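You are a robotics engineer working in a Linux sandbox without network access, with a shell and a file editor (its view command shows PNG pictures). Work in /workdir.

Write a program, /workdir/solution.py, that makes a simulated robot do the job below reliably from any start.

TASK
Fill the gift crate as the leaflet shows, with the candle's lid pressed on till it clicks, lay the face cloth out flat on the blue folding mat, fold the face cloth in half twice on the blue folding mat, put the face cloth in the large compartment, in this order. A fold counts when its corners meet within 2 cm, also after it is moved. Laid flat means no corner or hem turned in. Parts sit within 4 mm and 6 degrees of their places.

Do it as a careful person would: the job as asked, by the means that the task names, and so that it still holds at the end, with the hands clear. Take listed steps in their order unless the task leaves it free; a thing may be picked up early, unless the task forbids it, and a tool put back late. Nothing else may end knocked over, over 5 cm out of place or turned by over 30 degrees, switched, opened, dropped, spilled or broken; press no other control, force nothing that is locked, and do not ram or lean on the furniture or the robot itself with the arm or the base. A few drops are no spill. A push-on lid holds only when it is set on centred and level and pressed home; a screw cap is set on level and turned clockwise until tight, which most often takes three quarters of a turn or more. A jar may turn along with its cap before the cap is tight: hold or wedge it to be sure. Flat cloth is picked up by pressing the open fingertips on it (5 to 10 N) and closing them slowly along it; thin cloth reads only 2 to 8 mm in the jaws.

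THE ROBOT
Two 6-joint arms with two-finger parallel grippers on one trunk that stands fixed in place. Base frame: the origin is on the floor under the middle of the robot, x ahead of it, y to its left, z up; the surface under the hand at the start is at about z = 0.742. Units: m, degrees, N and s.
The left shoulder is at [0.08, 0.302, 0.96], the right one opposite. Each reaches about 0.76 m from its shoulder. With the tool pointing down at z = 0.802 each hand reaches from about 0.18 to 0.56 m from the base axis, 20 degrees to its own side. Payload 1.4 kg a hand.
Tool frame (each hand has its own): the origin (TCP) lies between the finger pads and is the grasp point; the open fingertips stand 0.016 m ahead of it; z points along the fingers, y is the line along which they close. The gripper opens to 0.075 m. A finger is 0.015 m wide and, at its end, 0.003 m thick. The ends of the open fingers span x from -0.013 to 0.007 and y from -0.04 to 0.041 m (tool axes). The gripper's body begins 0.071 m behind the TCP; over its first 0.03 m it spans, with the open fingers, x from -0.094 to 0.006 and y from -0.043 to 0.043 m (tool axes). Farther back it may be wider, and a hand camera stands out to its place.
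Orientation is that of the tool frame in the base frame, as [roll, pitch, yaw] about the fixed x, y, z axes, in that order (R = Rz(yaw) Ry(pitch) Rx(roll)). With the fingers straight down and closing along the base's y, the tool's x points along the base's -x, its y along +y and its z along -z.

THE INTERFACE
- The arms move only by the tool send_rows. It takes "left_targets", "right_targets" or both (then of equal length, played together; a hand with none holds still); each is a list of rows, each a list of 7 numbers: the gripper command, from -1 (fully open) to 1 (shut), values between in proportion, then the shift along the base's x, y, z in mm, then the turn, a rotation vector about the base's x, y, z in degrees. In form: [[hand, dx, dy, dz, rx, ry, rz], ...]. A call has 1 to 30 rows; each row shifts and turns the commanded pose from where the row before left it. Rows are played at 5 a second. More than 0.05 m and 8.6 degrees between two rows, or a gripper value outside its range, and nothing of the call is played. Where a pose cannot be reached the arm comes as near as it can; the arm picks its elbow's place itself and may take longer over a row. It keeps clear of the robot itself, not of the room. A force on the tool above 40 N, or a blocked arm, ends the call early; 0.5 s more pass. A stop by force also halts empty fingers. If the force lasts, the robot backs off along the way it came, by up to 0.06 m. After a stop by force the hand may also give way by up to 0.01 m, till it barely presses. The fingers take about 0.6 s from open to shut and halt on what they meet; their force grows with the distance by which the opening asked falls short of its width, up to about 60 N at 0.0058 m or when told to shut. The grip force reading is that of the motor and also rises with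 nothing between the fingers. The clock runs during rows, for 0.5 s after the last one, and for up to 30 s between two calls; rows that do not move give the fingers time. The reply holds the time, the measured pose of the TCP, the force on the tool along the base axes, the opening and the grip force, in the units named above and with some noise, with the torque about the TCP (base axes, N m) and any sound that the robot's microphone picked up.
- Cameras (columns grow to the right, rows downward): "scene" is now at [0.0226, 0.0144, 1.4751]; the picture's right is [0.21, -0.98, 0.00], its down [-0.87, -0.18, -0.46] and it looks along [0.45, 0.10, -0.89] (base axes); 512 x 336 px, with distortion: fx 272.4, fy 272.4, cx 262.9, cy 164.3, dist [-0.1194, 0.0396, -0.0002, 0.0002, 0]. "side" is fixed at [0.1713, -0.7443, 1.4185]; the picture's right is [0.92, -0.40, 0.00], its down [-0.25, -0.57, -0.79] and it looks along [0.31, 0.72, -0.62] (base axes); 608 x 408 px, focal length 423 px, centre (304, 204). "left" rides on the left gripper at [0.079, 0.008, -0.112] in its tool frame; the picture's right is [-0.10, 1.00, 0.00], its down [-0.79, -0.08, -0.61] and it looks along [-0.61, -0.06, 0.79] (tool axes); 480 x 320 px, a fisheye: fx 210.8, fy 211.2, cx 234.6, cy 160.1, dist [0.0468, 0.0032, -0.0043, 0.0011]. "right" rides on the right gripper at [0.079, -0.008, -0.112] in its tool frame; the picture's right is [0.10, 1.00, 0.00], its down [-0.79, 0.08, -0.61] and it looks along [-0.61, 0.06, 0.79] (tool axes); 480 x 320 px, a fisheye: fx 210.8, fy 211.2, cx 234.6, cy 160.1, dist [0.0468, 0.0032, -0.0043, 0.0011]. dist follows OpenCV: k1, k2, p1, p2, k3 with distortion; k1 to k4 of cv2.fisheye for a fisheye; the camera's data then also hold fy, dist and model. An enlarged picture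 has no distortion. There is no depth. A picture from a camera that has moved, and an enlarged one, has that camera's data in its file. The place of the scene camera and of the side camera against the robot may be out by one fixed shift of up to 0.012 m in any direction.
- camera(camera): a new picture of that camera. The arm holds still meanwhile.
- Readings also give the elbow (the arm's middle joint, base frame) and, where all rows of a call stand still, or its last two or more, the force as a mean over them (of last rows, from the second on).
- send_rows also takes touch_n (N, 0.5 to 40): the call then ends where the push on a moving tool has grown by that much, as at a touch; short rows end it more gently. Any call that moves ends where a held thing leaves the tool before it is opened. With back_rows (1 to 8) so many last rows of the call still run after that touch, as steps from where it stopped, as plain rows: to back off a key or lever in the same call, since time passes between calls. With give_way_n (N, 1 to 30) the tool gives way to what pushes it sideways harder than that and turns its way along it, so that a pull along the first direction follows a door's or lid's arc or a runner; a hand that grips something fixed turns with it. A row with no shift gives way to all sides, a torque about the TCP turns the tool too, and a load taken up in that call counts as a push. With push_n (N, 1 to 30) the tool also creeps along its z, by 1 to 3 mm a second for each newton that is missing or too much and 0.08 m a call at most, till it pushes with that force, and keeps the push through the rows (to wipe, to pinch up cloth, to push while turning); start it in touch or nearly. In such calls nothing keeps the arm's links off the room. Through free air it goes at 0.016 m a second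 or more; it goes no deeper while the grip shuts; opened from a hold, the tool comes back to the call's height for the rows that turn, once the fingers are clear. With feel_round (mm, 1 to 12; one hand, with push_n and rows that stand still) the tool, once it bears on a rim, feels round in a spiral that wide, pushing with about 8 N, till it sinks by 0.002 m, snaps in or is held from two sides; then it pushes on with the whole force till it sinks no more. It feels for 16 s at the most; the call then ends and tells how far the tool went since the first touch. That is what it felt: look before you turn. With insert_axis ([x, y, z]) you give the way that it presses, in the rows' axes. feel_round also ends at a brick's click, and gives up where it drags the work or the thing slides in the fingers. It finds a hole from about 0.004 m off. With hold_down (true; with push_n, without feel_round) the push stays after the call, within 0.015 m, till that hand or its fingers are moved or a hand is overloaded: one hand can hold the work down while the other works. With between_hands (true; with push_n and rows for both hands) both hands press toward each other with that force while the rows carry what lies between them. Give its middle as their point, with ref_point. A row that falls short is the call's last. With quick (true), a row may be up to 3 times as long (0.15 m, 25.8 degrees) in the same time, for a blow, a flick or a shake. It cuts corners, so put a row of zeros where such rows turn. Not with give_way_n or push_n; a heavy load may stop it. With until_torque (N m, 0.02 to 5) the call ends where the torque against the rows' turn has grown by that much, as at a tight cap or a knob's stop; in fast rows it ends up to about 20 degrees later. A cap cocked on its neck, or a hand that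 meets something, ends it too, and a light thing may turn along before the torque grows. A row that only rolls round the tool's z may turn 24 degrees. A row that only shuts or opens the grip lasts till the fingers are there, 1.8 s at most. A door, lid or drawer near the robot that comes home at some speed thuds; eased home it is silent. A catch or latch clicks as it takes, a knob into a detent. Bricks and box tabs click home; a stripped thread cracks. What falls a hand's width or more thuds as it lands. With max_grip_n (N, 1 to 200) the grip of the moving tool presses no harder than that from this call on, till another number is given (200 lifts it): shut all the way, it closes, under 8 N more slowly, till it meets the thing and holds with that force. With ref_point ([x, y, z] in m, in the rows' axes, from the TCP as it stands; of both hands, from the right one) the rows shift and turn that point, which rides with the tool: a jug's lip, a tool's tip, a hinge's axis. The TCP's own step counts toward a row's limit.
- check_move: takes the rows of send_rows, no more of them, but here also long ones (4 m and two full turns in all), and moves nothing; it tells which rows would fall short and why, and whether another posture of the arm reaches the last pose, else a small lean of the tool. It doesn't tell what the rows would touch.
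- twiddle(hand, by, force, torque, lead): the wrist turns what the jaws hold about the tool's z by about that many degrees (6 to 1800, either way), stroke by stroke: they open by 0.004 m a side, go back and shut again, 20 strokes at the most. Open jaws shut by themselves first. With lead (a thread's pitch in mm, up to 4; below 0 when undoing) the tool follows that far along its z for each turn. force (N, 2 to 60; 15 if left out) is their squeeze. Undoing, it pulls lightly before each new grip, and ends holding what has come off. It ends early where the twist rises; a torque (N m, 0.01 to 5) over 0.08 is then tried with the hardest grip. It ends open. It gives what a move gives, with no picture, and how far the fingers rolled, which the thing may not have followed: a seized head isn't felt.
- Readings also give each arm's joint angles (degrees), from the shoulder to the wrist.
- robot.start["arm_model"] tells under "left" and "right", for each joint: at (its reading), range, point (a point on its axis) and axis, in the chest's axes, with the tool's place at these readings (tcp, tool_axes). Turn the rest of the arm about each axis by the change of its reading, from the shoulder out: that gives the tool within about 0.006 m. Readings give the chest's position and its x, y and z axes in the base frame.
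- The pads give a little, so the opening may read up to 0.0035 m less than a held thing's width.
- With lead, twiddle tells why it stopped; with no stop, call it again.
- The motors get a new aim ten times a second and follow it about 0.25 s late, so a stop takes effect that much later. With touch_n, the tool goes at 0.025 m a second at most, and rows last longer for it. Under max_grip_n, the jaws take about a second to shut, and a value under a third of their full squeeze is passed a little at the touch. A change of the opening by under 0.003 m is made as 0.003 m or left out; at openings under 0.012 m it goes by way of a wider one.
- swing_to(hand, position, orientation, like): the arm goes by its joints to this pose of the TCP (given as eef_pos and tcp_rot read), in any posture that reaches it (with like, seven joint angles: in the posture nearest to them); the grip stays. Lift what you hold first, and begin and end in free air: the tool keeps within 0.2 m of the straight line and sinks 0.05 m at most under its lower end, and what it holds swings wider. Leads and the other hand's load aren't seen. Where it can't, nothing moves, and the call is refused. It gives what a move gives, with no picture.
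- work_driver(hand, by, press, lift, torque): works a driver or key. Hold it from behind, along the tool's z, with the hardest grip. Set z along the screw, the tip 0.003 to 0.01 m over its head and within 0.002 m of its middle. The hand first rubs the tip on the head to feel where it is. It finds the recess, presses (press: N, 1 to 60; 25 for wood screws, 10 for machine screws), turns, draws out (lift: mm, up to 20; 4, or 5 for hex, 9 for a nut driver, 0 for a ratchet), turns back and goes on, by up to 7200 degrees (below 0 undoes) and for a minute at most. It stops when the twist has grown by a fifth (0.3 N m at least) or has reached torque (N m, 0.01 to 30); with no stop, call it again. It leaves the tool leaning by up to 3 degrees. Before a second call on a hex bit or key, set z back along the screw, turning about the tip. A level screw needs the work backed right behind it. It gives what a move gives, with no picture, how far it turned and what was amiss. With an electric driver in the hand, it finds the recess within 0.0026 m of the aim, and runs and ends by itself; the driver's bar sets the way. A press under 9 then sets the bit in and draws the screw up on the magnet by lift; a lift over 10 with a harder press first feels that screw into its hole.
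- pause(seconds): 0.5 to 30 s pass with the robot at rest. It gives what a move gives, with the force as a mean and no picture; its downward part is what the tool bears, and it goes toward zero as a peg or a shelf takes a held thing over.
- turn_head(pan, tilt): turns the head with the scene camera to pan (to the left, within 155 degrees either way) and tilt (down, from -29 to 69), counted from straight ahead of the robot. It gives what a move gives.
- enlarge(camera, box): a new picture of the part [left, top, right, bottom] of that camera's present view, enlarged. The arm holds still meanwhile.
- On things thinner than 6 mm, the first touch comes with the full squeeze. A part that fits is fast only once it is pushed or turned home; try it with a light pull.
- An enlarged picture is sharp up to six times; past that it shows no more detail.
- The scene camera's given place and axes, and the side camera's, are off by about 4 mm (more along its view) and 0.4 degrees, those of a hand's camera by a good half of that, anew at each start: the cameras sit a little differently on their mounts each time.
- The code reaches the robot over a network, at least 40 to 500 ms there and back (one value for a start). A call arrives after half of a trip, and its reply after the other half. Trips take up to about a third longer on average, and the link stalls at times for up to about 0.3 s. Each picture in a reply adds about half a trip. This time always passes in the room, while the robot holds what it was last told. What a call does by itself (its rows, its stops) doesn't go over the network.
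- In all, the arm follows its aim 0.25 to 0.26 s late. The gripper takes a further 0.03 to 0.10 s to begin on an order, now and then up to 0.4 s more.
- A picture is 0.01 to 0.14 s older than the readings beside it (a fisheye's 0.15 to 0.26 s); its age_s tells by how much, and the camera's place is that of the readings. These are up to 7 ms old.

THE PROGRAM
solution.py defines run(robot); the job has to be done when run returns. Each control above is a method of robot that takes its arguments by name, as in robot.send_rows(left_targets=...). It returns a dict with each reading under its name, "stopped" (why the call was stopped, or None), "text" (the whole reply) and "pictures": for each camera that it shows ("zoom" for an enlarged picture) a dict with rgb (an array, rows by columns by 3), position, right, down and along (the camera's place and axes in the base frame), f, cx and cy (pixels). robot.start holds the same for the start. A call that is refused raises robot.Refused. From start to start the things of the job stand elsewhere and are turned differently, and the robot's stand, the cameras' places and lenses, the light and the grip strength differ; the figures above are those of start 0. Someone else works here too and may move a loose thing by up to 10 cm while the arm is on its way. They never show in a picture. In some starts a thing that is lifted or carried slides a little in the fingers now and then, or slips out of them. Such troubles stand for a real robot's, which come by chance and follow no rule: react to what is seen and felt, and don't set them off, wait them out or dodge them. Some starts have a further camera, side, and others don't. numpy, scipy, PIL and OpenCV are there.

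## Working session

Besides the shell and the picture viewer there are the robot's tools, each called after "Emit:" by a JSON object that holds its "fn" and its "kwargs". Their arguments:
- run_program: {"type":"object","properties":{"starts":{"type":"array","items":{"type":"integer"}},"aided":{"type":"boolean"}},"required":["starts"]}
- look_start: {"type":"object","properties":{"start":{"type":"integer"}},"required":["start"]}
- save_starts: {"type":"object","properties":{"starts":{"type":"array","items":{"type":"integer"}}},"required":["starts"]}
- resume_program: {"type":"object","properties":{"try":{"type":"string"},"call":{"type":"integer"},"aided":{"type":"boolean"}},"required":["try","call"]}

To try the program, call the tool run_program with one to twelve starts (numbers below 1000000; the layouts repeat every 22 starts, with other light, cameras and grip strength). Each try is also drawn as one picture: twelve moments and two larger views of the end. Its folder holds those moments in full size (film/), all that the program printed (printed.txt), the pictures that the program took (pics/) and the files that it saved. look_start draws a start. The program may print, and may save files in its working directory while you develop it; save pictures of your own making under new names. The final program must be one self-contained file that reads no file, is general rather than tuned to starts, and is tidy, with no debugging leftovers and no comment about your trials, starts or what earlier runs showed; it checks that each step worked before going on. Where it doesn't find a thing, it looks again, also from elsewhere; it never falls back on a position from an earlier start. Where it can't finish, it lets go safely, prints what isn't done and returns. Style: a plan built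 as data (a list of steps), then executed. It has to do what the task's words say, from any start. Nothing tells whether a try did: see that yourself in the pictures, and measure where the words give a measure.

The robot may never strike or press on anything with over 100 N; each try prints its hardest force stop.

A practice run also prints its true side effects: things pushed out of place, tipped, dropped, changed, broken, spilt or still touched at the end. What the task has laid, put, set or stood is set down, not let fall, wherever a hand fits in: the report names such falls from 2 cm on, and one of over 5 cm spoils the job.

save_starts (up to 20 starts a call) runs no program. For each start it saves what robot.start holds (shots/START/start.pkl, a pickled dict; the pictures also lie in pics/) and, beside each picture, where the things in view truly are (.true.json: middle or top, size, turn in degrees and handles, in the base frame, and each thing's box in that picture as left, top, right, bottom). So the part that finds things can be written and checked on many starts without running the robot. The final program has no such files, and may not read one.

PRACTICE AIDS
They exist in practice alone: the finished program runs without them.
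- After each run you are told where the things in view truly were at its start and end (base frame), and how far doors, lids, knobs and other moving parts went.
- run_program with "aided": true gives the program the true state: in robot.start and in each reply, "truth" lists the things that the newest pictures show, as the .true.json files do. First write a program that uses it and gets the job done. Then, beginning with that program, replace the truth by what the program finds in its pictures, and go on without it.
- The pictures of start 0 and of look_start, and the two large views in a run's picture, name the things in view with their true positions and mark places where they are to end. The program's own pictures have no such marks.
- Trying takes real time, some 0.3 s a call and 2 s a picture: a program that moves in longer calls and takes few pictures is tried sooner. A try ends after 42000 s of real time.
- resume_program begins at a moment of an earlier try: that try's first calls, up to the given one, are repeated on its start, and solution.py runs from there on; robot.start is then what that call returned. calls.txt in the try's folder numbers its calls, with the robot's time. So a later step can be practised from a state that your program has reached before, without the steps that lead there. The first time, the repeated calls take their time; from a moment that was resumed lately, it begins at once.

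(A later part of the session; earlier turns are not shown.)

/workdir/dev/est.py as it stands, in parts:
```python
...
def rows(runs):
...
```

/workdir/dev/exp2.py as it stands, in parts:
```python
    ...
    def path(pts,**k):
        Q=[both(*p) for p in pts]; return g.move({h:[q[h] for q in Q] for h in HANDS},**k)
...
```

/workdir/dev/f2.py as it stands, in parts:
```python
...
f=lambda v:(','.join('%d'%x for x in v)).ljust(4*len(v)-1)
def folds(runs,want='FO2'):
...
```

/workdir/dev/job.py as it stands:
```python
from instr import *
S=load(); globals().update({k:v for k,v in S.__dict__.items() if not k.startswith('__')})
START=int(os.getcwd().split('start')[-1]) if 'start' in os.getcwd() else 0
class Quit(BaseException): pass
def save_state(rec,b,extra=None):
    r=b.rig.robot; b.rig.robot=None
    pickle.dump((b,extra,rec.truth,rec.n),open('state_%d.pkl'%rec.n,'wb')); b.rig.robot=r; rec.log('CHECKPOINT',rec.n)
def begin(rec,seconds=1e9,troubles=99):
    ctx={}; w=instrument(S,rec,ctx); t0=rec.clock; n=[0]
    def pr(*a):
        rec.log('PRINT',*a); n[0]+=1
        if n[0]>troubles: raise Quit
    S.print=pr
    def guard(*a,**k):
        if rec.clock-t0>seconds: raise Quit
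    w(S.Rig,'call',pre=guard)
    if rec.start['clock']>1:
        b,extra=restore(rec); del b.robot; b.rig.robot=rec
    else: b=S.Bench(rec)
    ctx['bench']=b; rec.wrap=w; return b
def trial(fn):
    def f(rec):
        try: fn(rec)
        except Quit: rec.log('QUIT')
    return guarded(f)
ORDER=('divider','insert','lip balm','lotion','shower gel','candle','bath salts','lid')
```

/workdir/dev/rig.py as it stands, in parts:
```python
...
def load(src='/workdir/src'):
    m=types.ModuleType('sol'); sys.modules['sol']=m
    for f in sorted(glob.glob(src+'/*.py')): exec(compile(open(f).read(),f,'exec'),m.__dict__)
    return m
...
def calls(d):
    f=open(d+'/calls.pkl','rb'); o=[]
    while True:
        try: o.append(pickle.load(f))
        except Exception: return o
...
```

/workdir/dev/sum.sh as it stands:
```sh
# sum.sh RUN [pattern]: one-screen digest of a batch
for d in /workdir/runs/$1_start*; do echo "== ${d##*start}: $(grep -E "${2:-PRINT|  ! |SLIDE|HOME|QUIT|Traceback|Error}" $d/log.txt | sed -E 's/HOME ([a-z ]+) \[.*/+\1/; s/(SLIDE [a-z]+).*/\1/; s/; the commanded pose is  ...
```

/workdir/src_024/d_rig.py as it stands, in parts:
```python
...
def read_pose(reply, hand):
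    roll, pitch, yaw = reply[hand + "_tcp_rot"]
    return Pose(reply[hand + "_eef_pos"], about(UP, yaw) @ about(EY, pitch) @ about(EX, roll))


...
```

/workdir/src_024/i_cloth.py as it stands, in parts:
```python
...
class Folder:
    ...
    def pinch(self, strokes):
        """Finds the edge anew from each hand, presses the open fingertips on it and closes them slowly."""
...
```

```bash
cd /workdir/dev; python show.py 2 1.3 024_309:75,78; cat > /tmp/q.py <<'E'
import sys; sys.path.insert(0,'/workdir/dev')
from rig import *
C=calls('/workdir/runs/024_start309')
for c in C:
    n=c[2].get('n')
    if n in(77,79):
        r=c[2]; print(n,c[0]); 
        if n==79: print(np.round(c[1]['right_targets'],1))
        print({k:r[k] for k in r if k.startswith('right')}, r['stopped'])
E
python /tmp/q.py; cat ../src/d_rig.py
```

```text
2
77 send_rows
{'right_eef_pos': [0.3884, -0.2114, 0.827], 'right_tcp_rot': [163.9, 31.0, 163.9], 'right_wrist_force': [0.8, 0.1, 0.8], 'right_wrist_torque': [-0.02, 0.05, 0.01], 'right_opening': 0.0339, 'right_grasp_force': 0.2, 'right_joint angles': [11.8, 7.5, 0.0, 140.0, -2.0, 89.2, 23.6], 'right_elbow': [0.113, -0.289, 1.222], "right joints allow a turn about the tool's z of": [90.0, -150.0]} None
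79 send_rows
[[  0.1   0.9   1.3 -17.8   0.   -0.2  -0. ]
 [  0.1   0.1   0.4 -12.7  -0.    0.   -0. ]
 [  0.1   0.1   0.6 -16.6  -0.    0.   -0. ]
 [  0.1  -0.1   0.1 -15.4  -0.    0.   -0. ]
 [  0.1  -0.    0.1  -5.4  -0.    0.   -0. ]
 [  0.1  -0.    0.   -1.2   0.    0.    0. ]
 [  0.1   0.    0.    0.    0.    0.    0. ]
 [  0.1   0.    0.    0.    0.    0.    0. ]]
{'right_eef_pos': [0.3832, -0.2099, 0.763], 'right_tcp_rot': [164.7, 29.6, 164.3], 'right_wrist_force': [-2.3, -1.3, 5.4], 'right_wrist_torque': [-0.15, 0.03, -0.05], 'right_opening': 0.0338, 'right_grasp_force': 0.1, 'right_joint angles': [12.2, 21.1, 0.0, 143.5, -17.5, 89.4, 24.0], 'right_elbow': [0.172, -0.2761, 1.2058], "right joints allow a turn about the tool's z of": [90.0, -150.0]} stopped in row 7 (right hand): the force on the tool passed its limit at 47 N (the readings are from after the stop); the commanded pose is now the measured one


# ---------------------------------------------------------------- the robot

FULL_OPENING = 0.075

# how far friction keeps each motor behind its command, and how far the play in its gears keeps the link behind that
FRICTION_LAG = np.radians([0.07, 0.3, 0.22, 0.62, 0.45, 0.55])
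GEAR_PLAY = np.radians([0.14, 0.11, 0.06, 0.05, 0.10, 0.09])


def read_pose(reply, hand):
    roll, pitch, yaw = reply[hand + "_tcp_rot"]
    return Pose(reply[hand + "_eef_pos"], about(UP, yaw) @ about(EY, pitch) @ about(EX, roll))


class Arm:
    """One arm: its readings, its standing command, its load, and the map from readings to true poses.

    The map has zero errors of the joints, sag of the pitch joints under the hand's weight,
    a shift of the arm's base, and the seat of the hand camera.
    """

    PRIOR = np.r_[np.radians([0.7, 0.7, 0.7, 4, 1.5, 4]), 0.01, 0.01, 0.04,
                  [0.015] * 3, [0.004] * 3, np.radians([0.3] * 3)]
    USUAL = np.r_[np.zeros(8), 0.055, np.zeros(9)]

    def __init__(self, hand, start):
        self.hand = hand
        self.chain = Chain(start["arm_model"][hand], np.array(start["chest position"]))
        self.update(start)
        self.sense = np.zeros(6, int)
        self.friction = FRICTION_LAG.copy()
        self.restart(self.reading, adrift=False)
        self.width = FULL_OPENING
        self.load = self.held = None
        self.lens = View(start["pictures"][hand])
        self.nominal_mount = self.reading.inv() @ self.lens.reported
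        self.errors = self.USUAL.copy()
        self.sightings = []

    def update(self, reply):
        self.reading = read_pose(reply, self.hand)
        self.opening = reply[self.hand + "_opening"]
        self.force = np.array(reply.get(self.hand + "_mean force", reply[self.hand + "_wrist_force"]))

    def restart(self, command, adrift):
        """Takes the robot's standing command to be this pose; adrift, that is only roughly so."""
        self.command, self.adrift = command, adrift
        self.wanted = self.chain.inverse(command)[0] - self.sense * GEAR_PLAY

    def _bend(self, q, errors):
        pose, points, axes = self.chain.frames(q)
        levers = np.cross(axes[1:4], pose((-0.04, 0, -0.13)) - points[1:4]) @ -UP
        return errors[:6] + np.r_[0, errors[6:9] * (levers - (0.35, 0.25, 0.07)), 0, 0]

    def _true(self, q, errors):
        return self.chain.forward(q + self._bend(q, errors)).shifted(errors[9:12])

    def pose_at(self, q):
        """The true pose of the tool at these joint angles."""
        return self._true(q, self.errors)

    def joints_for(self, pose):
        """Joint angles that bring the tool truly to the pose, or near it, and the margin left in degrees."""
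        q, margin = self.chain.inverse(pose.shifted(-self.errors[9:12]), self.errors[:6])
        return self.chain.clip(q + self.errors[:6] - self._bend(q, self.errors)), margin

    def margin(self, poses):
        return self.chain.inverse(poses.shifted(-self.errors[9:12]), self.errors[:6])[1]

    def swing(self, a, b):
        """The most that a joint turns between two true poses, in degrees."""
        return np.degrees(np.abs(self.joints_for(a)[0] - self.joints_for(b)[0]).max())

    @property
    def joints(self):
        return self.chain.inverse(self.reading)[0] - self.sense * GEAR_PLAY

    @property
    def lag(self):
        return self.chain.inverse(self.command)[0] - self.chain.inverse(self.reading)[0]

    @property
    def pose(self):
        return self.pose_at(self.joints)

    @property
    def aim(self):
        return self.pose_at(self.wanted)

    @property
    def camera(self):
        return self.pose @ self.nominal_mount.nudged(self.errors[12:])

    def learn(self, camera):
        """Refits the map with the camera's true pose at the present readings."""
        self.sightings.append((self.joints, camera))
        noise = np.repeat([0.0004, np.radians(0.09)], 3)

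        def misfit(errors):
            back = self.nominal_mount.nudged(errors[12:]).inv()
            return np.concatenate([self._true(q, errors).twist_to(seen @ back) / noise for q, seen in self.sightings])

        self.errors = solve(misfit, self.PRIOR, self.errors, spread=6.0, rounds=3, usual=self.USUAL)

    def commands_for(self, poses):
        """Commands that take the tool through the true poses: each joint's leads it by its friction and play."""
        commands, reached = [], self.joints
        for pose in poses:
            self.wanted = self.joints_for(pose)[0]
            step = self.wanted - reached
            moving = (step * self.sense > 0) | (np.abs(step) > 0.2 * (FRICTION_LAG + GEAR_PLAY))
            self.sense = np.where(moving, np.sign(step), self.sense).astype(int)
            reached = np.where(moving, self.wanted, reached)
            commands.append(self.chain.forward(self.chain.clip(self.wanted + self.sense * (self.friction + GEAR_PLAY))))
        return commands


class Rig:
    """Moves the arms to true poses and takes pictures with known camera poses."""

    def __init__(self, robot):
        self.robot = robot
        self.arms = {hand: Arm(hand, robot.start) for hand in HANDS}
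        self.head = View(robot.start["pictures"]["scene"])
        self.head_seat = Pose()
        self.reply = robot.start
        self.snapped = False
        self.gains = dict.fromkeys(("scene",) + HANDS, 1.0)

    def call(self, control, **arguments):
        try:
            reply = getattr(self.robot, control)(**arguments)
        except self.robot.Refused as refusal:
            raise Failed(f"the robot refused {control}: {refusal}") from None
        if "left_eef_pos" in reply:
            self.reply = reply
            self.snapped |= "snap" in reply["text"] or "click" in reply["text"]
            for arm in self.arms.values():
                arm.update(reply)
        return reply

    def turn_head(self, pan, tilt):
        self.call("turn_head", pan=float(pan), tilt=float(tilt))
        self.head = self.look("scene")
        return self.head

    def balance(self, camera, view, table_points):
        gains = view.white_balance(table_points)
        view.tint(gains)
        self.gains[camera] = self.gains[camera] * gains

    def place_camera(self, camera, view):
        view.pose = view.reported @ self.head_seat if camera == "scene" else self.arms[camera].camera
        return view

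    def look(self, camera, at=None, margin=0.0):
        """A picture of the camera's whole view, or an enlarged one of the points `at` with a margin."""
        arm = self.arms.get(camera)
        if at is None:
            picture = self.call("camera", camera=camera)["pictures"][camera]
        else:
            lens, at = self.place_camera(camera, arm.lens if arm else self.head), np.atleast_2d(at)
            pixels, pad = lens.project(at), (margin * lens.focal[0] / norm(at - lens.pose.p))[:, None]
            low = np.clip((pixels - pad).min(0), 0, lens.size - 30)
            high = np.clip((pixels + pad).max(0), low + 30, lens.size)
            picture = self.call("enlarge", camera=camera, box=[int(x) for x in (*low, *high)])["pictures"]["zoom"]
        view = View(picture, self.gains[camera])
        if arm:
            arm.reading = view.reported @ arm.nominal_mount.inv()
        return self.place_camera(camera, view)

    def play(self, commands, rest=0, widths=None, **options):
        """Sends each hand through a list of motor poses, its jaws going evenly to `widths`, then rests some rows.

        Returns why it stopped early, if it did.
        """
        rows = {}
        for hand, poses in commands.items():
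            arm = self.arms[hand]
            ramp = np.linspace(arm.width, (widths or {}).get(hand, arm.width), len(poses) + 1)[1:]
            arm.width = (widths or {}).get(hand, arm.width)
            grips = np.clip(1 - 2 * np.r_[ramp, [arm.width] * rest] / FULL_OPENING, -1, 1)
            steps = [np.r_[(b.p - a.p) * 1000, np.degrees(rotvec(b.R @ a.R.T))]
                     for a, b in zip([arm.command] + poses, poses)] + [np.zeros(6)] * rest
            rows[hand + "_targets"] = np.c_[grips, steps]
        pieces = 1 + np.max([(norm(r[:, 1:4]) / 49, norm(r[:, 4:]) / 8.5) for r in rows.values()], (0, 1)).astype(int)
        rows = {key: np.repeat(np.c_[r[:, 0], r[:, 1:] / pieces[:, None]], pieces, 0).tolist() for key, r in rows.items()}
        for first in range(0, pieces.sum(), 30):
            reply = self.call("send_rows", **{key: r[first:first + 30] for key, r in rows.items()}, **options)
            stopped = reply["stopped"] or ("out of reach" if "out of reach" in reply["text"] else None)
            if stopped or "push_n" in options:
                for hand in commands:
                    self.arms[hand].restart(self.arms[hand].reading, adrift=True)
                return stopped
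        for hand, poses in commands.items():
            if poses:
                self.arms[hand].command = poses[-1]
        return None

    def move(self, paths, speed=0.23, ease=0, rows=1, **options):
        """Moves the hands together through their lists of true poses; returns why it stopped early, if it did.

        The end is drawn out over `ease` more rows, since joints that stop at speed swing past their aim and stick.
        """
        paths = {hand: [self.arms[hand].aim] + (path if isinstance(path, list) else [path])
                 for hand, path in paths.items()}
        poses = {hand: path[:1] for hand, path in paths.items()}
        for leg in range(1, max(len(path) for path in paths.values())):
            ends = {hand: (path[min(leg - 1, len(path) - 1)], path[min(leg, len(path) - 1)])
                    for hand, path in paths.items()}
            count = int(np.ceil(max(max(norm(b.p - a.p) / (0.2 * speed), a.angle_to(b) / min(8, 50 * speed),
                                        self.arms[hand].swing(a, b) / (80 * speed), rows) for hand, (a, b) in ends.items())))
            for hand, (a, b) in ends.items():
                poses[hand] += [a.toward(b, i / count) for i in range(1, count + 1)]
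        for way in poses.values() if ease else ():
            end = way[-1]
            for i in range(max(1, len(way) - 3), len(way)):
                way[i] = way[i - 1].toward(way[i], 0.7)
            way += [end.toward(way[-1], (i / ease) ** 2.5) for i in reversed(range(ease))]
        return self.play({hand: self.arms[hand].commands_for(way[1:]) for hand, way in poses.items()}, **options)

    def come_to_rest(self, arm):
        """In free air, waits for the joints to catch up. Where they stop tells of their friction and of the command's drift."""
        if (np.abs(arm.lag) > FRICTION_LAG + 0.025).any():
            self.call("pause", seconds=0.7)
        surplus = np.clip(arm.lag - arm.sense * arm.friction, -0.02, 0.02)
        arm.friction += 0.12 * arm.sense * np.clip(surplus, -0.003, 0.003)
        q = arm.chain.inverse(arm.command)[0]
        arm.command = arm.chain.forward(q - 0.3 * surplus) @ arm.chain.forward(q).inv() @ arm.command

    def guide(self, arm, path, speed=0.1, **options):
        """Moves one hand, which must not be stopped on its way."""
        stopped = self.move({arm.hand: path}, speed, **options)
        if stopped:
            raise Failed(f"the {arm.hand} hand was stopped: {stopped}")

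    def take_bearings(self, arm):
        """In free air, fixes a standing command that a stop or a push has left unknown."""
        if arm.adrift:
            hand, before = arm.hand, self.reply
            self.call("swing_to", hand=hand, position=before[hand + "_eef_pos"], orientation=before[hand + "_tcp_rot"],
                      like=before[hand + "_joint angles"])
            arm.restart(read_pose(before, hand), adrift=False)

    def grip(self, widths, rows=1, **options):
        return self.play({hand: [] for hand in widths}, rows, widths, **options)
```

View /workdir/view/a.png

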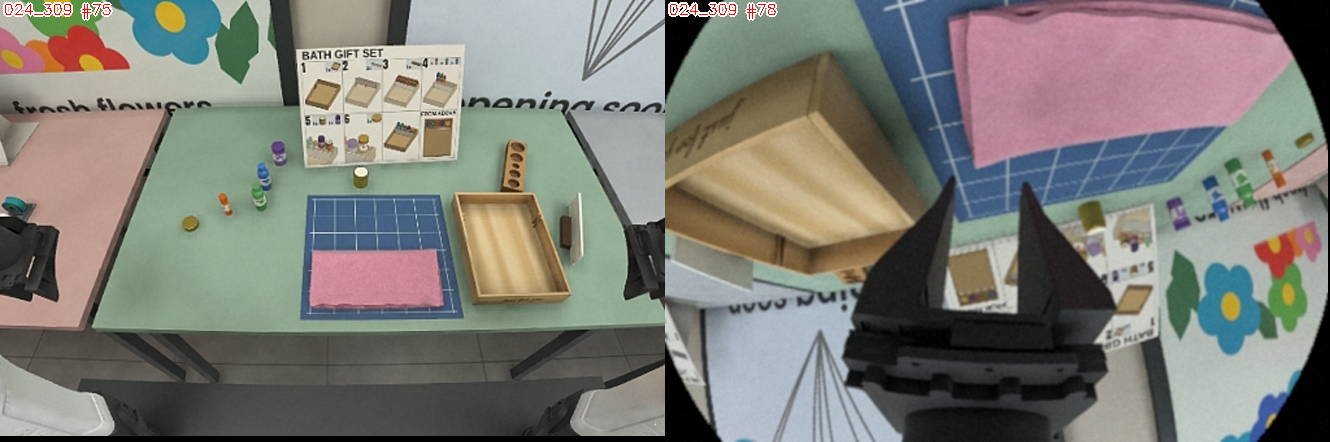

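```bash
cd /workdir/dev; cat rig.py | head -60; cat > /tmp/q.py <<'E'
import sys,glob; sys.path.insert(0,'/workdir/dev')
from rig import *
for d in sorted(glob.glob('/workdir/runs/024_*')):
  C=calls(d); out=[]
  prev=None
  for c in C:
    r=c[2]
    if c[0]=='send_rows' and c[1].get('max_grip_n')==200:
        for h in('left','right'):
            if h+'_targets' in c[1]:
                F=r.get(h+'_mean force',r[h+'_wrist_force']); p=r[h+'_eef_pos']; rad=np.hypot(p[0]-.08,abs(p[1]-(.302 if h=='left' else -.302)))
                out.append('%s%d r%.2f F%.0f'%(h[0],r['n'],rad,F[2]-prev[h+'_wrist_force'][2]))
    if 'left_eef_pos' in r: prev=r
  print(d[-3:],' | '.join(out))
E
python /tmp/q.py
```

```text
"""dev helpers: load src as one module, record calls, replay them"""
import os
for k in('OMP_NUM_THREADS','OPENBLAS_NUM_THREADS'): os.environ[k]='1'
import glob,sys,types,pickle,time,traceback,numpy as np,cv2
np.set_printoptions(precision=4,suppress=True,linewidth=200)
def load(src='/workdir/src'):
    m=types.ModuleType('sol'); sys.modules['sol']=m
    for f in sorted(glob.glob(src+'/*.py')): exec(compile(open(f).read(),f,'exec'),m.__dict__)
    return m
def pack(r):
    r=dict(r); r['pictures']={k:{**p,'rgb':cv2.imencode('.png',p['rgb'],[cv2.IMWRITE_PNG_COMPRESSION,1])[1]} for k,p in r['pictures'].items()}; return r
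def unpack(r):
    r=dict(r); r['pictures']={k:{**p,'rgb':cv2.imdecode(p['rgb'],1)} for k,p in r['pictures'].items()}; return r
class Rec:
    def __init__(s,robot):
        s.r=robot; s.start=robot.start; s.Refused=robot.Refused; s.n=0; s.clock=s.start.get('clock',0); s.truth={}
        s.f=open('calls.pkl','wb'); s.t=open('log.txt','w'); s.t0=time.time(); s._save('start',{},s.start)
    def _save(s,name,k,r):
        for t in r.get('truth',[]): s.truth[t['name']]=t
        pickle.dump((name,k,{**pack(r),'n':s.n}),s.f); s.f.flush()
    def log(s,*a): print(f'[{s.n} {s.clock:.0f}s]',*a,file=s.t,flush=True)
    def __getattr__(s,name):
        if name.startswith('__'): raise AttributeError(name)
        def f(**k):
            r=getattr(s.r,name)(**k); s.n+=1; s.clock=r.get('clock',s.clock); s._save(name,k,r)
            extra=[l for l in r['text'].split('\n') if not l.startswith(('left_','right_','clock','chest','head','left joints','right joints','taken','stops so far','stopped in')) and 'times; it' not in l]
            if r['stopped'] or extra: s.log('  !',name,r['stopped'],extra)
            return r
        return f
def calls(d):
    f=open(d+'/calls.pkl','rb'); o=[]
    while True:
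        try: o.append(pickle.load(f))
        except Exception: return o
def guarded(fn):
    def run(robot):
        rec=Rec(robot)
        try: fn(rec)
        except Exception: rec.log(traceback.format_exc()); print('EXC',traceback.format_exc()[-200:])
        rec.log('END wall %.0f cpu %.0f'%(time.time()-rec.t0,time.process_time()))
    return run

class Replay:
    """stands in for Rec, answering from a recording"""
    def __init__(s,d):
        s.C=calls(d); s.n=0; s.truth={}; s.start=s._get(); s.Refused=RuntimeError; s.clock=0
    def _get(s):
        r=unpack(s.C[s.n][2])
        for t in r.get('truth',[]): s.truth[t['name']]=t
        return r
    def log(s,*a): pass
    def __getattr__(s,name):
        if name.startswith('__'): raise AttributeError(name)
        def f(**k):
            s.n+=1; assert s.C[s.n][0]==name,(s.n,name,s.C[s.n][0]); return s._get()
        return f
def checkpoint(rec,g,extra,name=None):
    r=g.robot; g.robot=None
    pickle.dump((g,extra,rec.truth,rec.n),open(name or 'state_%d.pkl'%rec.n,'wb')); g.robot=r; rec.log('CHECKPOINT',rec.n)
def restore(rec):
308 l29 r0.15 F0 | l47 r0.30 F3 | r47 r0.48 F15 | l68 r0.44 F10 | r68 r0.50 F11 | l93 r0.43 F11 | r112 r0.46 F15 | l132 r0.55 F15
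309 l30 r0.39 F8 | r30 r0.53 F17 | l52 r0.59 F16 | r52 r0.53 F14 | r79 r0.32 F5 | r88 r0.31 F1 | r97 r0.31 F4
313 l35 r0.28 F0 | r35 r0.40 F16 | l58 r0.50 F12 | r58 r0.44 F8 | l88 r0.31 F10 | r88 r0.24 F4 | l109 r0.52 F12 | r109 r0.45 F10 | r136 r0.25 F8
315 l30 r0.37 F3 | r30 r0.51 F14 | l51 r0.57 F16 | r51 r0.54 F9 | l78 r0.57 F12 | r98 r0.51 F9 | l120 r0.37 F7 | r120 r0.42 F11
316 l29 r0.27 F7 | l45 r0.37 F1 | r45 r0.47 F16 | l70 r0.49 F6 | r70 r0.54 F17 | l95 r0.46 F12 | r115 r0.57 F11
318 l30 r0.38 F1 | r30 r0.52 F16 | l52 r0.56 F15 | r52 r0.53 F9 | l78 r0.55 F10 | r96 r0.51 F12 | l116 r0.58 F6 | l132 r0.34 F9
320 l30 r0.38 F4 | r30 r0.51 F13 | l51 r0.52 F16 | r51 r0.50 F11 | l76 r0.54 F14 | r97 r0.40 F25
321 l30 r0.49 F8 | r30 r0.50 F8 | l50 r0.63 F18 | r50 r0.56 F9 | r77 r0.35 F23 | r98 r0.50 F5 | l120 r0.51 F13 | l138 r0.44 F8 | r138 r0.43 F2
323 l31 r0.32 F3 | r31 r0.55 F18 | l54 r0.50 F13 | r54 r0.53 F14 | l81 r0.46 F13 | r100 r0.57 F13 | l121 r0.27 F7 | r121 r0.41 F8
324 l30 r0.37 F2 | r30 r0.41 F14 | l53 r0.58 F14 | r53 r0.53 F11 | r78 r0.32 F32 | r99 r0.41 F18
326 l30 r0.34 F4 | r30 r0.59 F18 | l53 r0.49 F13 | r53 r0.53 F8 | l78 r0.45 F13 | r99 r0.49 F15
329 l30 r0.35 F1 | r30 r0.50 F18 | l53 r0.57 F10 | r53 r0.54 F12 | l78 r0.54 F14 | r97 r0.53 F13 | l120 r0.36 F14 | r120 r0.28 F10
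```

```bash
cd /workdir/dev; cat > /tmp/q.py <<'E'
import sys,glob,pickle; sys.path.insert(0,'/workdir/dev')
from rig import *
S=load(); rows=[]
for d in sorted(glob.glob('/workdir/runs/02[1-4]_*')):
  C=calls(d); prev=None
  for i,c in enumerate(C):
    r=c[2]
    if c[0]=='send_rows' and c[1].get('max_grip_n')==200 and prev and C[i-1][0]=='camera':
        for h in('left','right'):
            if h+'_targets' in c[1] and np.array(c[1][h+'_targets'])[:,3].sum()<-55:
                Fz=lambda r:r.get(h+'_mean force',r[h+'_wrist_force'])[2]-prev[h+'_wrist_force'][2]
                p=r[h+'_eef_pos']; rad=np.hypot(p[0]-.08,abs(p[1]-(.302 if h=='left' else -.302)))
                R=S.read_pose(r,h).R; seq=[(0,Fz(r))]; z=0
                for e in C[i+1:i+4]:
                    if e[0]!='send_rows' or h+'_targets' not in e[1] or len(e[1][h+'_targets'])!=3: break
                    z+=e[1][h+'_targets'][0][3]; seq.append((z,Fz(e[2])))
                rows.append((d[14:17]+d[22:],h,rad,np.degrees(np.arcsin(R[2,0])),np.degrees(np.arcsin(R[2,1])),seq,bool(r['stopped'])))
    if 'left_eef_pos' in r: prev=r
pickle.dump(rows,open('/tmp/pinch.pkl','wb'))
for lo in np.arange(.15,.65,.05):
    k=[(a[1]-b[1])/(b[0]-a[0]) for r in rows if lo<=r[2]<lo+.05 for a,b in zip(r[5],r[5][1:]) if min(a[1],b[1])>4 and abs(b[0]-a[0])>.8]
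    F=[r[5][0][1] for r in rows if lo<=r[2]<lo+.05 and not r[6]]; E=[r[5][-1][1] for r in rows if lo<=r[2]<lo+.05 and not r[6]]
    if F: print('r %.2f n %d'%(lo,len(F)),'k',np.round(np.percentile(k,(10,50,90)),1) if k else '','model %.1f'%(.3/(lo+.025)**2),'F0',np.round(np.percentile(F,(0,10,50,90,100))),'Fend',np.round(np.percentile(E,(0,10,50,90,100))))
for r in rows:
    if r[5][0][1]>20 or r[6]: print(r[0],r[1],'r %.2f tilt %.0f lean %.0f'%r[2:5],np.round(r[5],1).tolist(),r[6])
E
python /tmp/q.py
```

```text
r 0.15 n 3 k  model 9.8 F0 [0. 0. 0. 4. 5.] Fend [1. 2. 7. 8. 9.]
r 0.20 n 8 k  model 5.9 F0 [-0.  0.  1.  6. 10.] Fend [ 6.  6.  9. 11. 13.]
r 0.25 n 22 k [1.5 2.2 4.8] model 4.0 F0 [-0.  1.  2.  8. 10.] Fend [ 2.  6.  8. 10. 13.]
r 0.30 n 42 k [0.7 1.9 4.9] model 2.8 F0 [-0.  1.  6. 24. 33.] Fend [ 1.  5.  8. 10. 15.]
r 0.35 n 41 k [0.2 1.7 2.5] model 2.1 F0 [ 0.  1.  3.  9. 25.] Fend [ 0.  6.  8. 11. 16.]
r 0.40 n 38 k [0.7 1.4 2.2] model 1.7 F0 [ 2.  7. 11. 19. 24.] Fend [ 4.  6.  8. 10. 15.]
r 0.45 n 52 k [0.5 1.1 1.7] model 1.3 F0 [ 4.  8. 12. 18. 26.] Fend [-1.  5.  9. 12. 14.]
r 0.50 n 71 k [0.5 1.  1.5] model 1.1 F0 [ 5.  9. 13. 16. 22.] Fend [ 1.  6.  8. 10. 12.]
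r 0.55 n 51 k [0.5 0.9 1.3] model 0.9 F0 [ 5. 10. 15. 18. 20.] Fend [ 1.  6.  9. 11. 15.]
r 0.60 n 3 k [0.5 0.8 2.3] model 0.8 F0 [ 6.  8. 16. 18. 18.] Fend [7. 7. 8. 9. 9.]
021t228 right r 0.46 tilt -14 lean 18 [[0.0, 22.6], [4.0, 16.7], [10.8, 7.4]] False
021t235 right r 0.47 tilt -14 lean 18 [[0.0, 26.3], [3.3, 20.1], [7.3, 14.4], [17.9, -0.6]] False
021t236 right r 0.33 tilt -21 lean 16 [[0.0, 20.3], [10.4, -1.3], [0.9, 6.6]] False
021t241 right r 0.42 tilt -18 lean 20 [[0.0, 21.5], [7.0, 9.6]] False
021t243 right r 0.34 tilt -22 lean 17 [[0.0, 24.3], [6.0, 10.8], [10.9, -2.2], [1.7, 10.2]] False
022t270 right r 0.51 tilt -21 lean 14 [[0.0, 20.6], [3.7, 17.7], [13.1, 5.0], [5.4, 9.6]] False
022t280 right r 0.33 tilt -29 lean 11 [[0.0, 33.3], [6.8, 17.2], [16.4, -2.3], [3.6, 4.4]] False
022t280 right r 0.33 tilt -29 lean 11 [[0.0, 31.0], [4.2, 21.0], [16.6, -2.9], [3.6, 4.5]] False
022t280 right r 0.43 tilt -22 lean 16 [[0.0, 23.6], [6.8, 14.3], [11.0, 6.2]] False
023t287 right r 0.32 tilt -31 lean 13 [[0.0, 29.4], [6.7, 10.6], [7.4, 0.9], [2.5, 1.5]] False
023t294 right r 0.47 tilt -20 lean 23 [[0.0, 22.8], [3.4, 18.7], [10.5, 1.8], [2.4, 10.9]] False
023t298 right r 0.40 tilt -15 lean 19 [[0.0, 21.2], [5.9, 7.6]] False
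023t302 right r 0.32 tilt -30 lean 11 [[0.0, 20.1], [11.3, -3.0], [2.1, 4.0], [0.5, 13.3]] False
023t303 right r 0.52 tilt -22 lean 20 [[0.0, 21.7], [7.4, 13.9], [8.3, 11.0], [14.4, 0.6]] False
023t304 right r 0.50 tilt -14 lean 20 [[0.0, 22.7], [6.6, 13.5], [10.6, 9.4]] False
024t309 right r 0.32 tilt -30 lean 13 [[0.0, 4.6], [32.7, -2.2]] True
024t309 right r 0.31 tilt -30 lean 13 [[0.0, 0.9], [32.5, -2.6]] True
024t309 right r 0.31 tilt -30 lean 13 [[0.0, 4.1], [32.6, -3.0]] True
024t320 right r 0.40 tilt -15 lean 19 [[0.0, 24.8], [5.9, 12.2], [11.6, 2.0], [3.0, 16.4]] False
024t321 right r 0.35 tilt -34 lean 12 [[0.0, 23.0], [10.7, -2.7], [-1.0, 8.9]] False
024t324 right r 0.32 tilt -29 lean 12 [[0.0, 32.2], [10.6, -0.8], [0.3, 9.0]] False
```

```bash
cd /workdir/dev; cat clothlog.py; for s in 324 321 313 326 315; do grep -E "pinched" ../runs/024_start$s/log.txt | sed -E 's/ +/ /g' | grep tip | cut -c1-200; echo; done
```

```text
from job import *
def log_cloth(rec,b,peek=True):
    w=rec.wrap; log=rec.log; mm=lambda v:(np.asarray(v)*1000).round().astype(int).tolist(); of=open('outlines.pkl','wb')
    def say(tag):
        t=rec.truth['face cloth']; log(' CLOTH',tag,mm(np.array(t['own_corners'])-rec.truth['blue folding mat']['top']),'top',round(1000*(t['top_z']-.742)),'open',t['lies_open'])
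    def looked(o,f,layers=1):
        o=f.outline; say('look'); q=o.quad(); pickle.dump((rec.n,o.points,b.rig.gains['scene'],(b.rig.head_seat.p,b.rig.head_seat.R),(b.mat.p,b.mat.R)),of); of.flush()
        log('  quad',[mm(b.mat.local(q[k].point)[:2]) for k in(('near','left'),('near','right'),('far','right'),('far','left'))],'area %.2f'%o.openness,'corners',[(*mm(b.mat.local(c.point)[:2]),round(float(c.flaw),1)) for c in o.corners if c.flaw<3.5])
    w(S.Folder,'look',post=looked)
    def desc(s):
        def att(T):
            y=T.R[:,1]*np.sign(s.poses[0].R[:,1]@-s.nip.inward); return '%d/%d/%d'%(bearing(y),np.degrees(np.arcsin(y[2])),np.degrees(np.arctan2(-T.R[2,0],-T.R[2,2])))
        return '%s %.1f %s %s > %s %s'%(s.arm.hand[0],s.cost,mm(b.mat.local(s.nip.anchor)[:2]),att(s.poses[0]),mm(b.mat.local(s.poses[-1](TIP))),att(s.poses[-1])) if s.cost<np.inf else s.arm.hand[0]+' NO@%d'%(len(s.poses)-1)
    w(S.Folder,'perform',pre=lambda f,ss,**k:log('PERFORM',' | '.join(map(desc,ss))))
    w(S.Outline,'shift_in',post=lambda r,*a:log('  shift',None if r is None else mm(r[:2])))
    def hands(tag,pic):
        def f(*a,**k):
            ss=[x for x in a if isinstance(x,(tuple,list))][-1]
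            log('  '+tag,' | '.join('%s o %.1f F %s tip %s'%(s.arm.hand[0],s.arm.opening*1000,s.arm.force.round(),mm(b.mat.local(s.arm.pose(TIP)))) for s in ss))
            if pic and peek:
                for s in ss: b.rig.look(s.arm.hand,s.arm.pose(TIP),pic)
                say(tag)
        return f
    w(S.Folder,'pinch',post=hands('pinched',.06)); w(S.Folder,'carry',post=hands('carried',.08))
    w(S.Folder,'line_up',post=hands('lined',.09)); w(S.Folder,'let_go',post=hands('released',.1))
    return say
[34 57s] pinched l o 6.4 F [ 3. -0. 1.] tip [-52, 281, 0] | r o 2.4 F [-2. -4. 7.] tip [-150, 135, 6]
[55 100s] pinched l o 2.4 F [-2. 1. 1.] tip [132, 112, 4] | r o 2.2 F [5. 0. 3.] tip [125, -130, 3]
[81 142s] pinched r o 4.4 F [-2. -3. 4.] tip [-73, -113, 7]
[101 178s] pinched r o 8.8 F [-2. -3. 6.] tip [-65, 42, 13]

[31 44s] pinched l o 3.0 F [4. 1. 3.] tip [27, 277, 1] | r o 2.3 F [-4. -4. 5.] tip [-57, 129, 1]
[54 83s] pinched l o 2.3 F [ 5. -2. -1.] tip [126, 113, 7] | r o 2.3 F [5. 0. 2.] tip [113, -130, 0]
[80 118s] pinched r o 6.1 F [-1. -1. 3.] tip [-99, -103, 4]
[101 153s] pinched r o 8.7 F [-1. -1. 4.] tip [-95, 159, 13]
[122 189s] pinched l o 3.8 F [1. 1. 8.] tip [-131, -25, 15]

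[39 50s] pinched l o 3.5 F [2. 1. 2.] tip [-42, 309, 0] | r o 2.9 F [-2. -3. 5.] tip [-142, 176, 9]
[60 88s] pinched l o 2.7 F [ 4. -1. 1.] tip [136, 116, 4] | r o 2.4 F [ 3. -2. 5.] tip [129, -130, 2]
[90 131s] pinched l o 4.2 F [ 0. -0. 1.] tip [-128, 122, 10] | r o 3.5 F [-0. 0. 6.] tip [-105, -81, 7]
[113 171s] pinched l o 2.6 F [ 4. -1. 3.] tip [152, 111, 3] | r o 2.4 F [ 5. -1. 2.] tip [145, -137, 3]
[137 203s] pinched r o 4.6 F [-1. -2. 3.] tip [-51, -123, 7]

[34 62s] pinched l o 6.5 F [3. 2. 3.] tip [-35, 335, 0] | r o 2.9 F [-3. -4. 2.] tip [-137, 189, 12]
[55 108s] pinched l o 2.1 F [4. 1. 2.] tip [128, 120, 4] | r o 2.3 F [ 0. -0. 4.] tip [125, -120, 3]
[82 157s] pinched l o 4.2 F [-0. -5. 3.] tip [-73, -113, 9]
[103 195s] pinched r o 8.6 F [-0. -4. 8.] tip [-52, 50, 14]

[32 48s] pinched l o 3.6 F [2. 1. 3.] tip [-36, 339, 0] | r o 2.5 F [-3. -6. 5.] tip [-133, 197, 4]
[55 90s] pinched l o 2.4 F [ 4. -0. -0.] tip [132, 116, 5] | r o 2.9 F [ 4. -2. 5.] tip [126, -125, 3]
[81 131s] pinched l o 5.6 F [ 1. -5. 4.] tip [-68, -120, 11]
[100 164s] pinched r o 8.6 F [1. 0. 4.] tip [-79, 143, 16]
[122 201s] pinched l o 7.8 F [-3. 1. 8.] tip [-147, 45, 8] | r o 6.2 F [ 4. -1. 4.] tip [-16, -123, 5]
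```

```bash
cd /workdir/dev; cat f2p.py; python f2p.py 024 ST 308 320 324 326; for s in 308 320 324 326; do awk '/STOW/{f=1} f' ../runs/024_start$s/log.txt | grep -E "CLOTH|tip|PERFORM" | head -9 | sed -E 's/ +/ /g' | cut -c1-150; echo; done
```

```text
"""f2p.py RUN STEP starts...: hand pictures at each stage of a stroke, and the look after"""
from looks import *
from f2 import folds
ims=[]; R={r['d'][4:]:r for r in folds([sys.argv[1]],sys.argv[2])}
for s in sys.argv[3:]:
    r=R[s]; C=run_calls(r['d']); ns=[r['n']['pinched'],r['n']['carried']]+[r['n']['carried']+2]*(sys.argv[2]=='FO2')+[r['n']['released'],r['n']['look']]
    for n in ns: ims.append((s+':%d'%n,np.ascontiguousarray(list(unpack(C[n][2])['pictures'].values())[0]['rgb'])))
tile(ims,len(ns),320,250)
[109 160s] PERFORM r 0.7 [-71, 46] -79/-17/2 > [-34, -351, 15] -90/-9/9
[114 173s] pinched r o 8.7 F [-2. -4. 8.] tip [-72, 33, 14]
[115 173s] CLOTH pinched [[-147, 122, 3], [-138, 135, 19], [-141, 140, 9], [-143, 122, 9]] top 38 open 0.26
[116 179s] carried r o 8.0 F [-1. -2. 8.] tip [-41, -351, 18]
[117 179s] CLOTH carried [[-96, -253, 7], [-69, -226, 19], [-67, -222, 8], [-77, -237, 8]] top 51 open 0.25
[119 182s] released r o 45.9 F [-1. 1. -2.] tip [-30, -352, 70]
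[120 182s] CLOTH released [[-94, -245, 7], [-68, -217, 18], [-66, -213, 8], [-76, -229, 7]] top 37 open 0.28
[125 186s] CLOTH look [[-94, -245, 7], [-68, -217, 18], [-66, -213, 8], [-76, -229, 7]] top 37 open 0.28
[129 188s] CLOTH look [[-94, -245, 7], [-68, -217, 18], [-66, -213, 8], [-76, -229, 7]] top 37 open 0.28

[94 146s] PERFORM r 0.4 [-72, 52] -82/-17/17 > [-33, -351, 15] -92/-10/17
[101 161s] pinched r o 8.6 F [-0. -4. 11.] tip [-67, 41, 13]
[102 161s] CLOTH pinched [[-146, 126, 3], [-147, 144, 21], [-145, 158, 5], [-144, 128, 8]] top 37 open 0.26
[103 167s] carried r o 7.3 F [-1. 2. 10.] tip [-31, -345, 20]
[104 167s] CLOTH carried [[-101, -253, 7], [-86, -221, 19], [-81, -206, 7], [-91, -243, 9]] top 40 open 0.27
[106 171s] released r o 46.2 F [ 0. -0. -2.] tip [-30, -351, 69]
[107 171s] CLOTH released [[-101, -244, 7], [-87, -211, 16], [-81, -202, 7], [-92, -233, 8]] top 38 open 0.29
[112 174s] CLOTH look [[-101, -244, 7], [-87, -211, 16], [-81, -202, 7], [-92, -233, 8]] top 38 open 0.29

[96 163s] PERFORM r 0.4 [-69, 52] -86/-17/17 > [-33, -351, 15] -95/-10/17
[101 178s] pinched r o 8.8 F [-2. -3. 6.] tip [-65, 42, 13]
[102 178s] CLOTH pinched [[-141, 132, 3], [-141, 139, 21], [-147, 145, 14], [-138, 135, 8]] top 39 open 0.26
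[103 184s] carried r o 8.4 F [ 0. -0. 4.] tip [-34, -350, 19]
[104 184s] CLOTH carried [[-101, -249, 7], [-91, -229, 26], [-98, -230, 18], [-94, -236, 11]] top 41 open 0.25
[106 188s] released r o 45.5 F [-0. 0. -2.] tip [-31, -351, 69]
[107 188s] CLOTH released [[-99, -233, 7], [-90, -215, 26], [-95, -214, 17], [-92, -220, 11]] top 36 open 0.27
[112 192s] CLOTH look [[-99, -233, 7], [-90, -215, 26], [-95, -214, 17], [-92, -220, 11]] top 36 open 0.27

[96 176s] PERFORM r 0.5 [-67, 57] -86/-17/17 > [-33, -351, 15] -92/-10/17
[103 195s] pinched r o 8.6 F [-0. -4. 8.] tip [-52, 50, 14]
[104 195s] CLOTH pinched [[-143, 130, 3], [-140, 142, 20], [-137, 153, 10], [-141, 126, 9]] top 47 open 0.24
[105 201s] carried r o 8.6 F [-1. 1. 4.] tip [-35, -348, 19]
[106 201s] CLOTH carried [[-120, -260, 7], [-108, -233, 21], [-102, -224, 11], [-110, -246, 11]] top 50 open 0.24
[108 206s] released r o 45.8 F [ 1. 1. -1.] tip [-32, -350, 71]
[109 206s] CLOTH released [[-120, -259, 7], [-109, -233, 20], [-103, -224, 10], [-111, -246, 10]] top 38 open 0.27
[114 210s] CLOTH look [[-120, -259, 7], [-109, -233, 20], [-103, -224, 10], [-111, -246, 10]] top 38 open 0.27
```

View /workdir/view/a.png

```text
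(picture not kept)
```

```bash
cd /workdir/dev; cat > st.py <<'E'
"""st.py RUNS: what the stow does to the corners"""
from f2 import *
for r in folds(sys.argv[1:],'ST'):
    b=r['before']; p=r['plan'].split(); e=r['look']; rel=lambda c:(c[[3,2,1]]-c[0])[:,:2]
    if 'tip_carried' not in r: continue
    print(r['d'],p[4],p[-1],'o',r['o_pinched'][0],'| before',' '.join(f(x) for x in rel(b)),'| shift',' '.join(f(x) for x in rel(e)-rel(b)),'| A-t',f((r['pinched'][0]-r['tip_pinched'][0])[:2]),'>',f((r['carried'][0]-r['tip_carried'][0])[:2]))
E
python st.py 019 020 021 022 023 024
```

```text
019_176 -84/-17/17 -90/-9/17 o 7.3 | before -3,-5   4,3     9,-26   | shift 1,0     6,2     1,4     | A-t -64,107 > -55,120
019_177 -96/-17/17 -92/-10/17 o 8.1 | before -7,3    -12,7   -1,-6   | shift 1,4     2,1     7,0     | A-t -46,113 > -61,113
019_184 -89/-17/17 -89/-10/17 o 7.8 | before -2,-6   2,10    0,-9    | shift 4,8     7,-1    5,4     | A-t -62,105 > -62,111
019_188 -79/-17/17 -92/-10/17 o 8.1 | before 7,9     -17,10  -8,2    | shift 4,2     10,3    6,5     | A-t -74,89  > -56,111
019_191 -88/-17/17 -89/-10/17 o 8.6 | before -9,0    3,19    2,4     | shift 8,8     9,8     11,11   | A-t -64,97  > -70,97 
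019_194 -90/-17/17 -89/-9/17 o 8.1 | before -11,-1  1,15    3,-1    | shift 8,11    10,8    13,10   | A-t -62,106 > -71,101
020_199 -86/-17/17 -92/-10/17 o 8.6 | before 11,1    -21,-52 8,-8    | shift 3,-1    -5,-3   0,-1    | A-t -66,112 > -62,122
020_203 -81/-17/10 -92/-9/9 o 8.3 | before 21,7    11,-52  9,-7    | shift 0,-4    -25,13  0,5     | A-t -76,98  > -67,116
020_205 -83/-17/17 -92/-10/17 o 7.6 | before 16,-1   -24,-54 1,-6    | shift 1,3     0,3     -2,3    | A-t -75,110 > -66,119
020_206 -72/-17/24 -89/-10/17 o 8.3 | before 21,14   -18,-67 0,-9    | shift 4,-6    -1,7    0,3     | A-t -93,92  > -75,112
020_208 -82/-17/17 -92/-10/17 o 7.8 | before -4,-1   -24,-18 8,26    | shift 3,3     -2,11   -3,-7   | A-t -74,90  > -59,106
020_210 -82/-17/17 -92/-9/17 o 7.5 | before 22,-3   5,-53   2,-9    | shift 8,-1    -4,17   -2,3    | A-t -97,100 > -79,123
020_221 -75/-17/17 -92/-9/17 o 8.3 | before 22,-16  -8,-89  -1,-49  | shift -3,6    -8,12   -13,-1  | A-t -94,110 > -56,134
021_228 -87/-17/17 -89/-9/17 o 8.2 | before -1,-8   1,-6    -9,-22  | shift 6,12    5,0     10,1    | A-t -65,116 > -69,121
021_233 -92/-17/24 -94/-10/25 o 8.5 | before -20,-7  -15,-16 -2,-32  | shift 5,5     6,-1    3,-5    | A-t -62,122 > -71,125
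021_235 -85/-17/17 -90/-10/17 o 7.6 | before -2,-2   -1,-2   -4,-18  | shift 7,6     3,-3    4,-1    | A-t -69,115 > -63,126
021_238 -88/-17/17 -90/-10/17 o 8.1 | before 0,-10   -2,1    -9,-20  | shift 2,10    20,10   11,11   | A-t -70,107 > -74,111
021_241 -94/-17/17 -92/-9/17 o 7.9 | before -1,-8   -24,-8  -30,-25 | shift 5,8     6,0     8,2     | A-t -47,119 > -49,126
021_243 -90/-17/17 -92/-10/17 o 9.4 | before 0,-6    -15,-21 -5,-26  | shift 6,13    10,12   1,6     | A-t -66,114 > -68,117
021_252 -97/-17/17 -92/-9/17 o 7.8 | before -1,-4   -12,-15 -19,-26 | shift 7,6     10,0    14,-2   | A-t -49,126 > -65,127
022_265 -88/-17/17 -92/-9/17 o 9.0 | before 7,-1    -1,18   -11,8   | shift 6,8     8,-3    9,-1    | A-t -68,96  > -62,111
022_269 -80/-17/10 -92/-10/10 o 8.5 | before 8,2     10,34   5,24    | shift 9,10    26,1    26,6    | A-t -76,83  > -64,90 
022_270 -83/-17/24 -90/-9/25 o 12.3 | before 4,-6    12,25   -6,7    | shift 2,-5    0,-5    4,2     | A-t -80,92  > -75,109
022_280 -85/-17/24 -91/-10/25 o 7.4 | before 4,0     13,39   1,27    | shift 2,8     17,1    13,10   | A-t -91,77  > -74,92 
023_286 -81/-17/2 -89/-10/10 o 8.5 | before 2,-4    2,18    -5,3    | shift 3,9     13,2    -1,3    | A-t -73,95  > -44,119
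023_287 -84/-17/17 -94/-10/17 o 8.3 | before -2,-4   -9,10   -13,-6  | shift 3,4     11,1    9,2     | A-t -71,93  > -60,114
023_293 -83/-21/17 -92/4/17 o 7.7 | before 0,-4    -17,13  -21,-3  | shift 4,10    11,12   0,6     | A-t -81,104 > -54,120
023_294 -82/-21/25 -90/5/17 o 7.7 | before 1,-4    3,26    -3,16   | shift 11,15   40,20   32,25   | A-t -76,97  > -71,95 
023_302 -85/-21/17 -92/5/17 o 7.7 | before -8,-10  -11,0   -9,-21  | shift 6,12    11,10   3,12    | A-t -75,114 > -56,120
023_303 -79/-21/25 -89/5/17 o 8.4 | before -4,-1   -6,8    -11,-10 | shift 5,7     10,3    6,3     | A-t -81,110 > -65,121
023_304 -84/-17/17 -91/-9/17 o 7.7 | before 2,-2    3,19    -7,2    | shift 4,6     2,0     -5,-6   | A-t -75,92  > -71,104
024_308 -79/-17/2 -90/-9/9 o 8.7 | before 4,0     6,17    9,12    | shift 14,16   22,15   17,16   | A-t -75,89  > -55,98 
024_320 -82/-17/17 -92/-10/17 o 8.6 | before 2,3     3,33    -1,21   | shift 7,8     17,9    15,12   | A-t -79,85  > -70,92 
024_324 -86/-17/17 -95/-10/17 o 8.8 | before 4,2     -4,13   2,8     | shift 3,11    8,6     7,10    | A-t -76,90  > -67,101
024_326 -86/-17/17 -92/-10/17 o 8.6 | before 2,-4    8,23    3,13    | shift 7,17    9,12    8,13    | A-t -91,80  > -85,88 
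```

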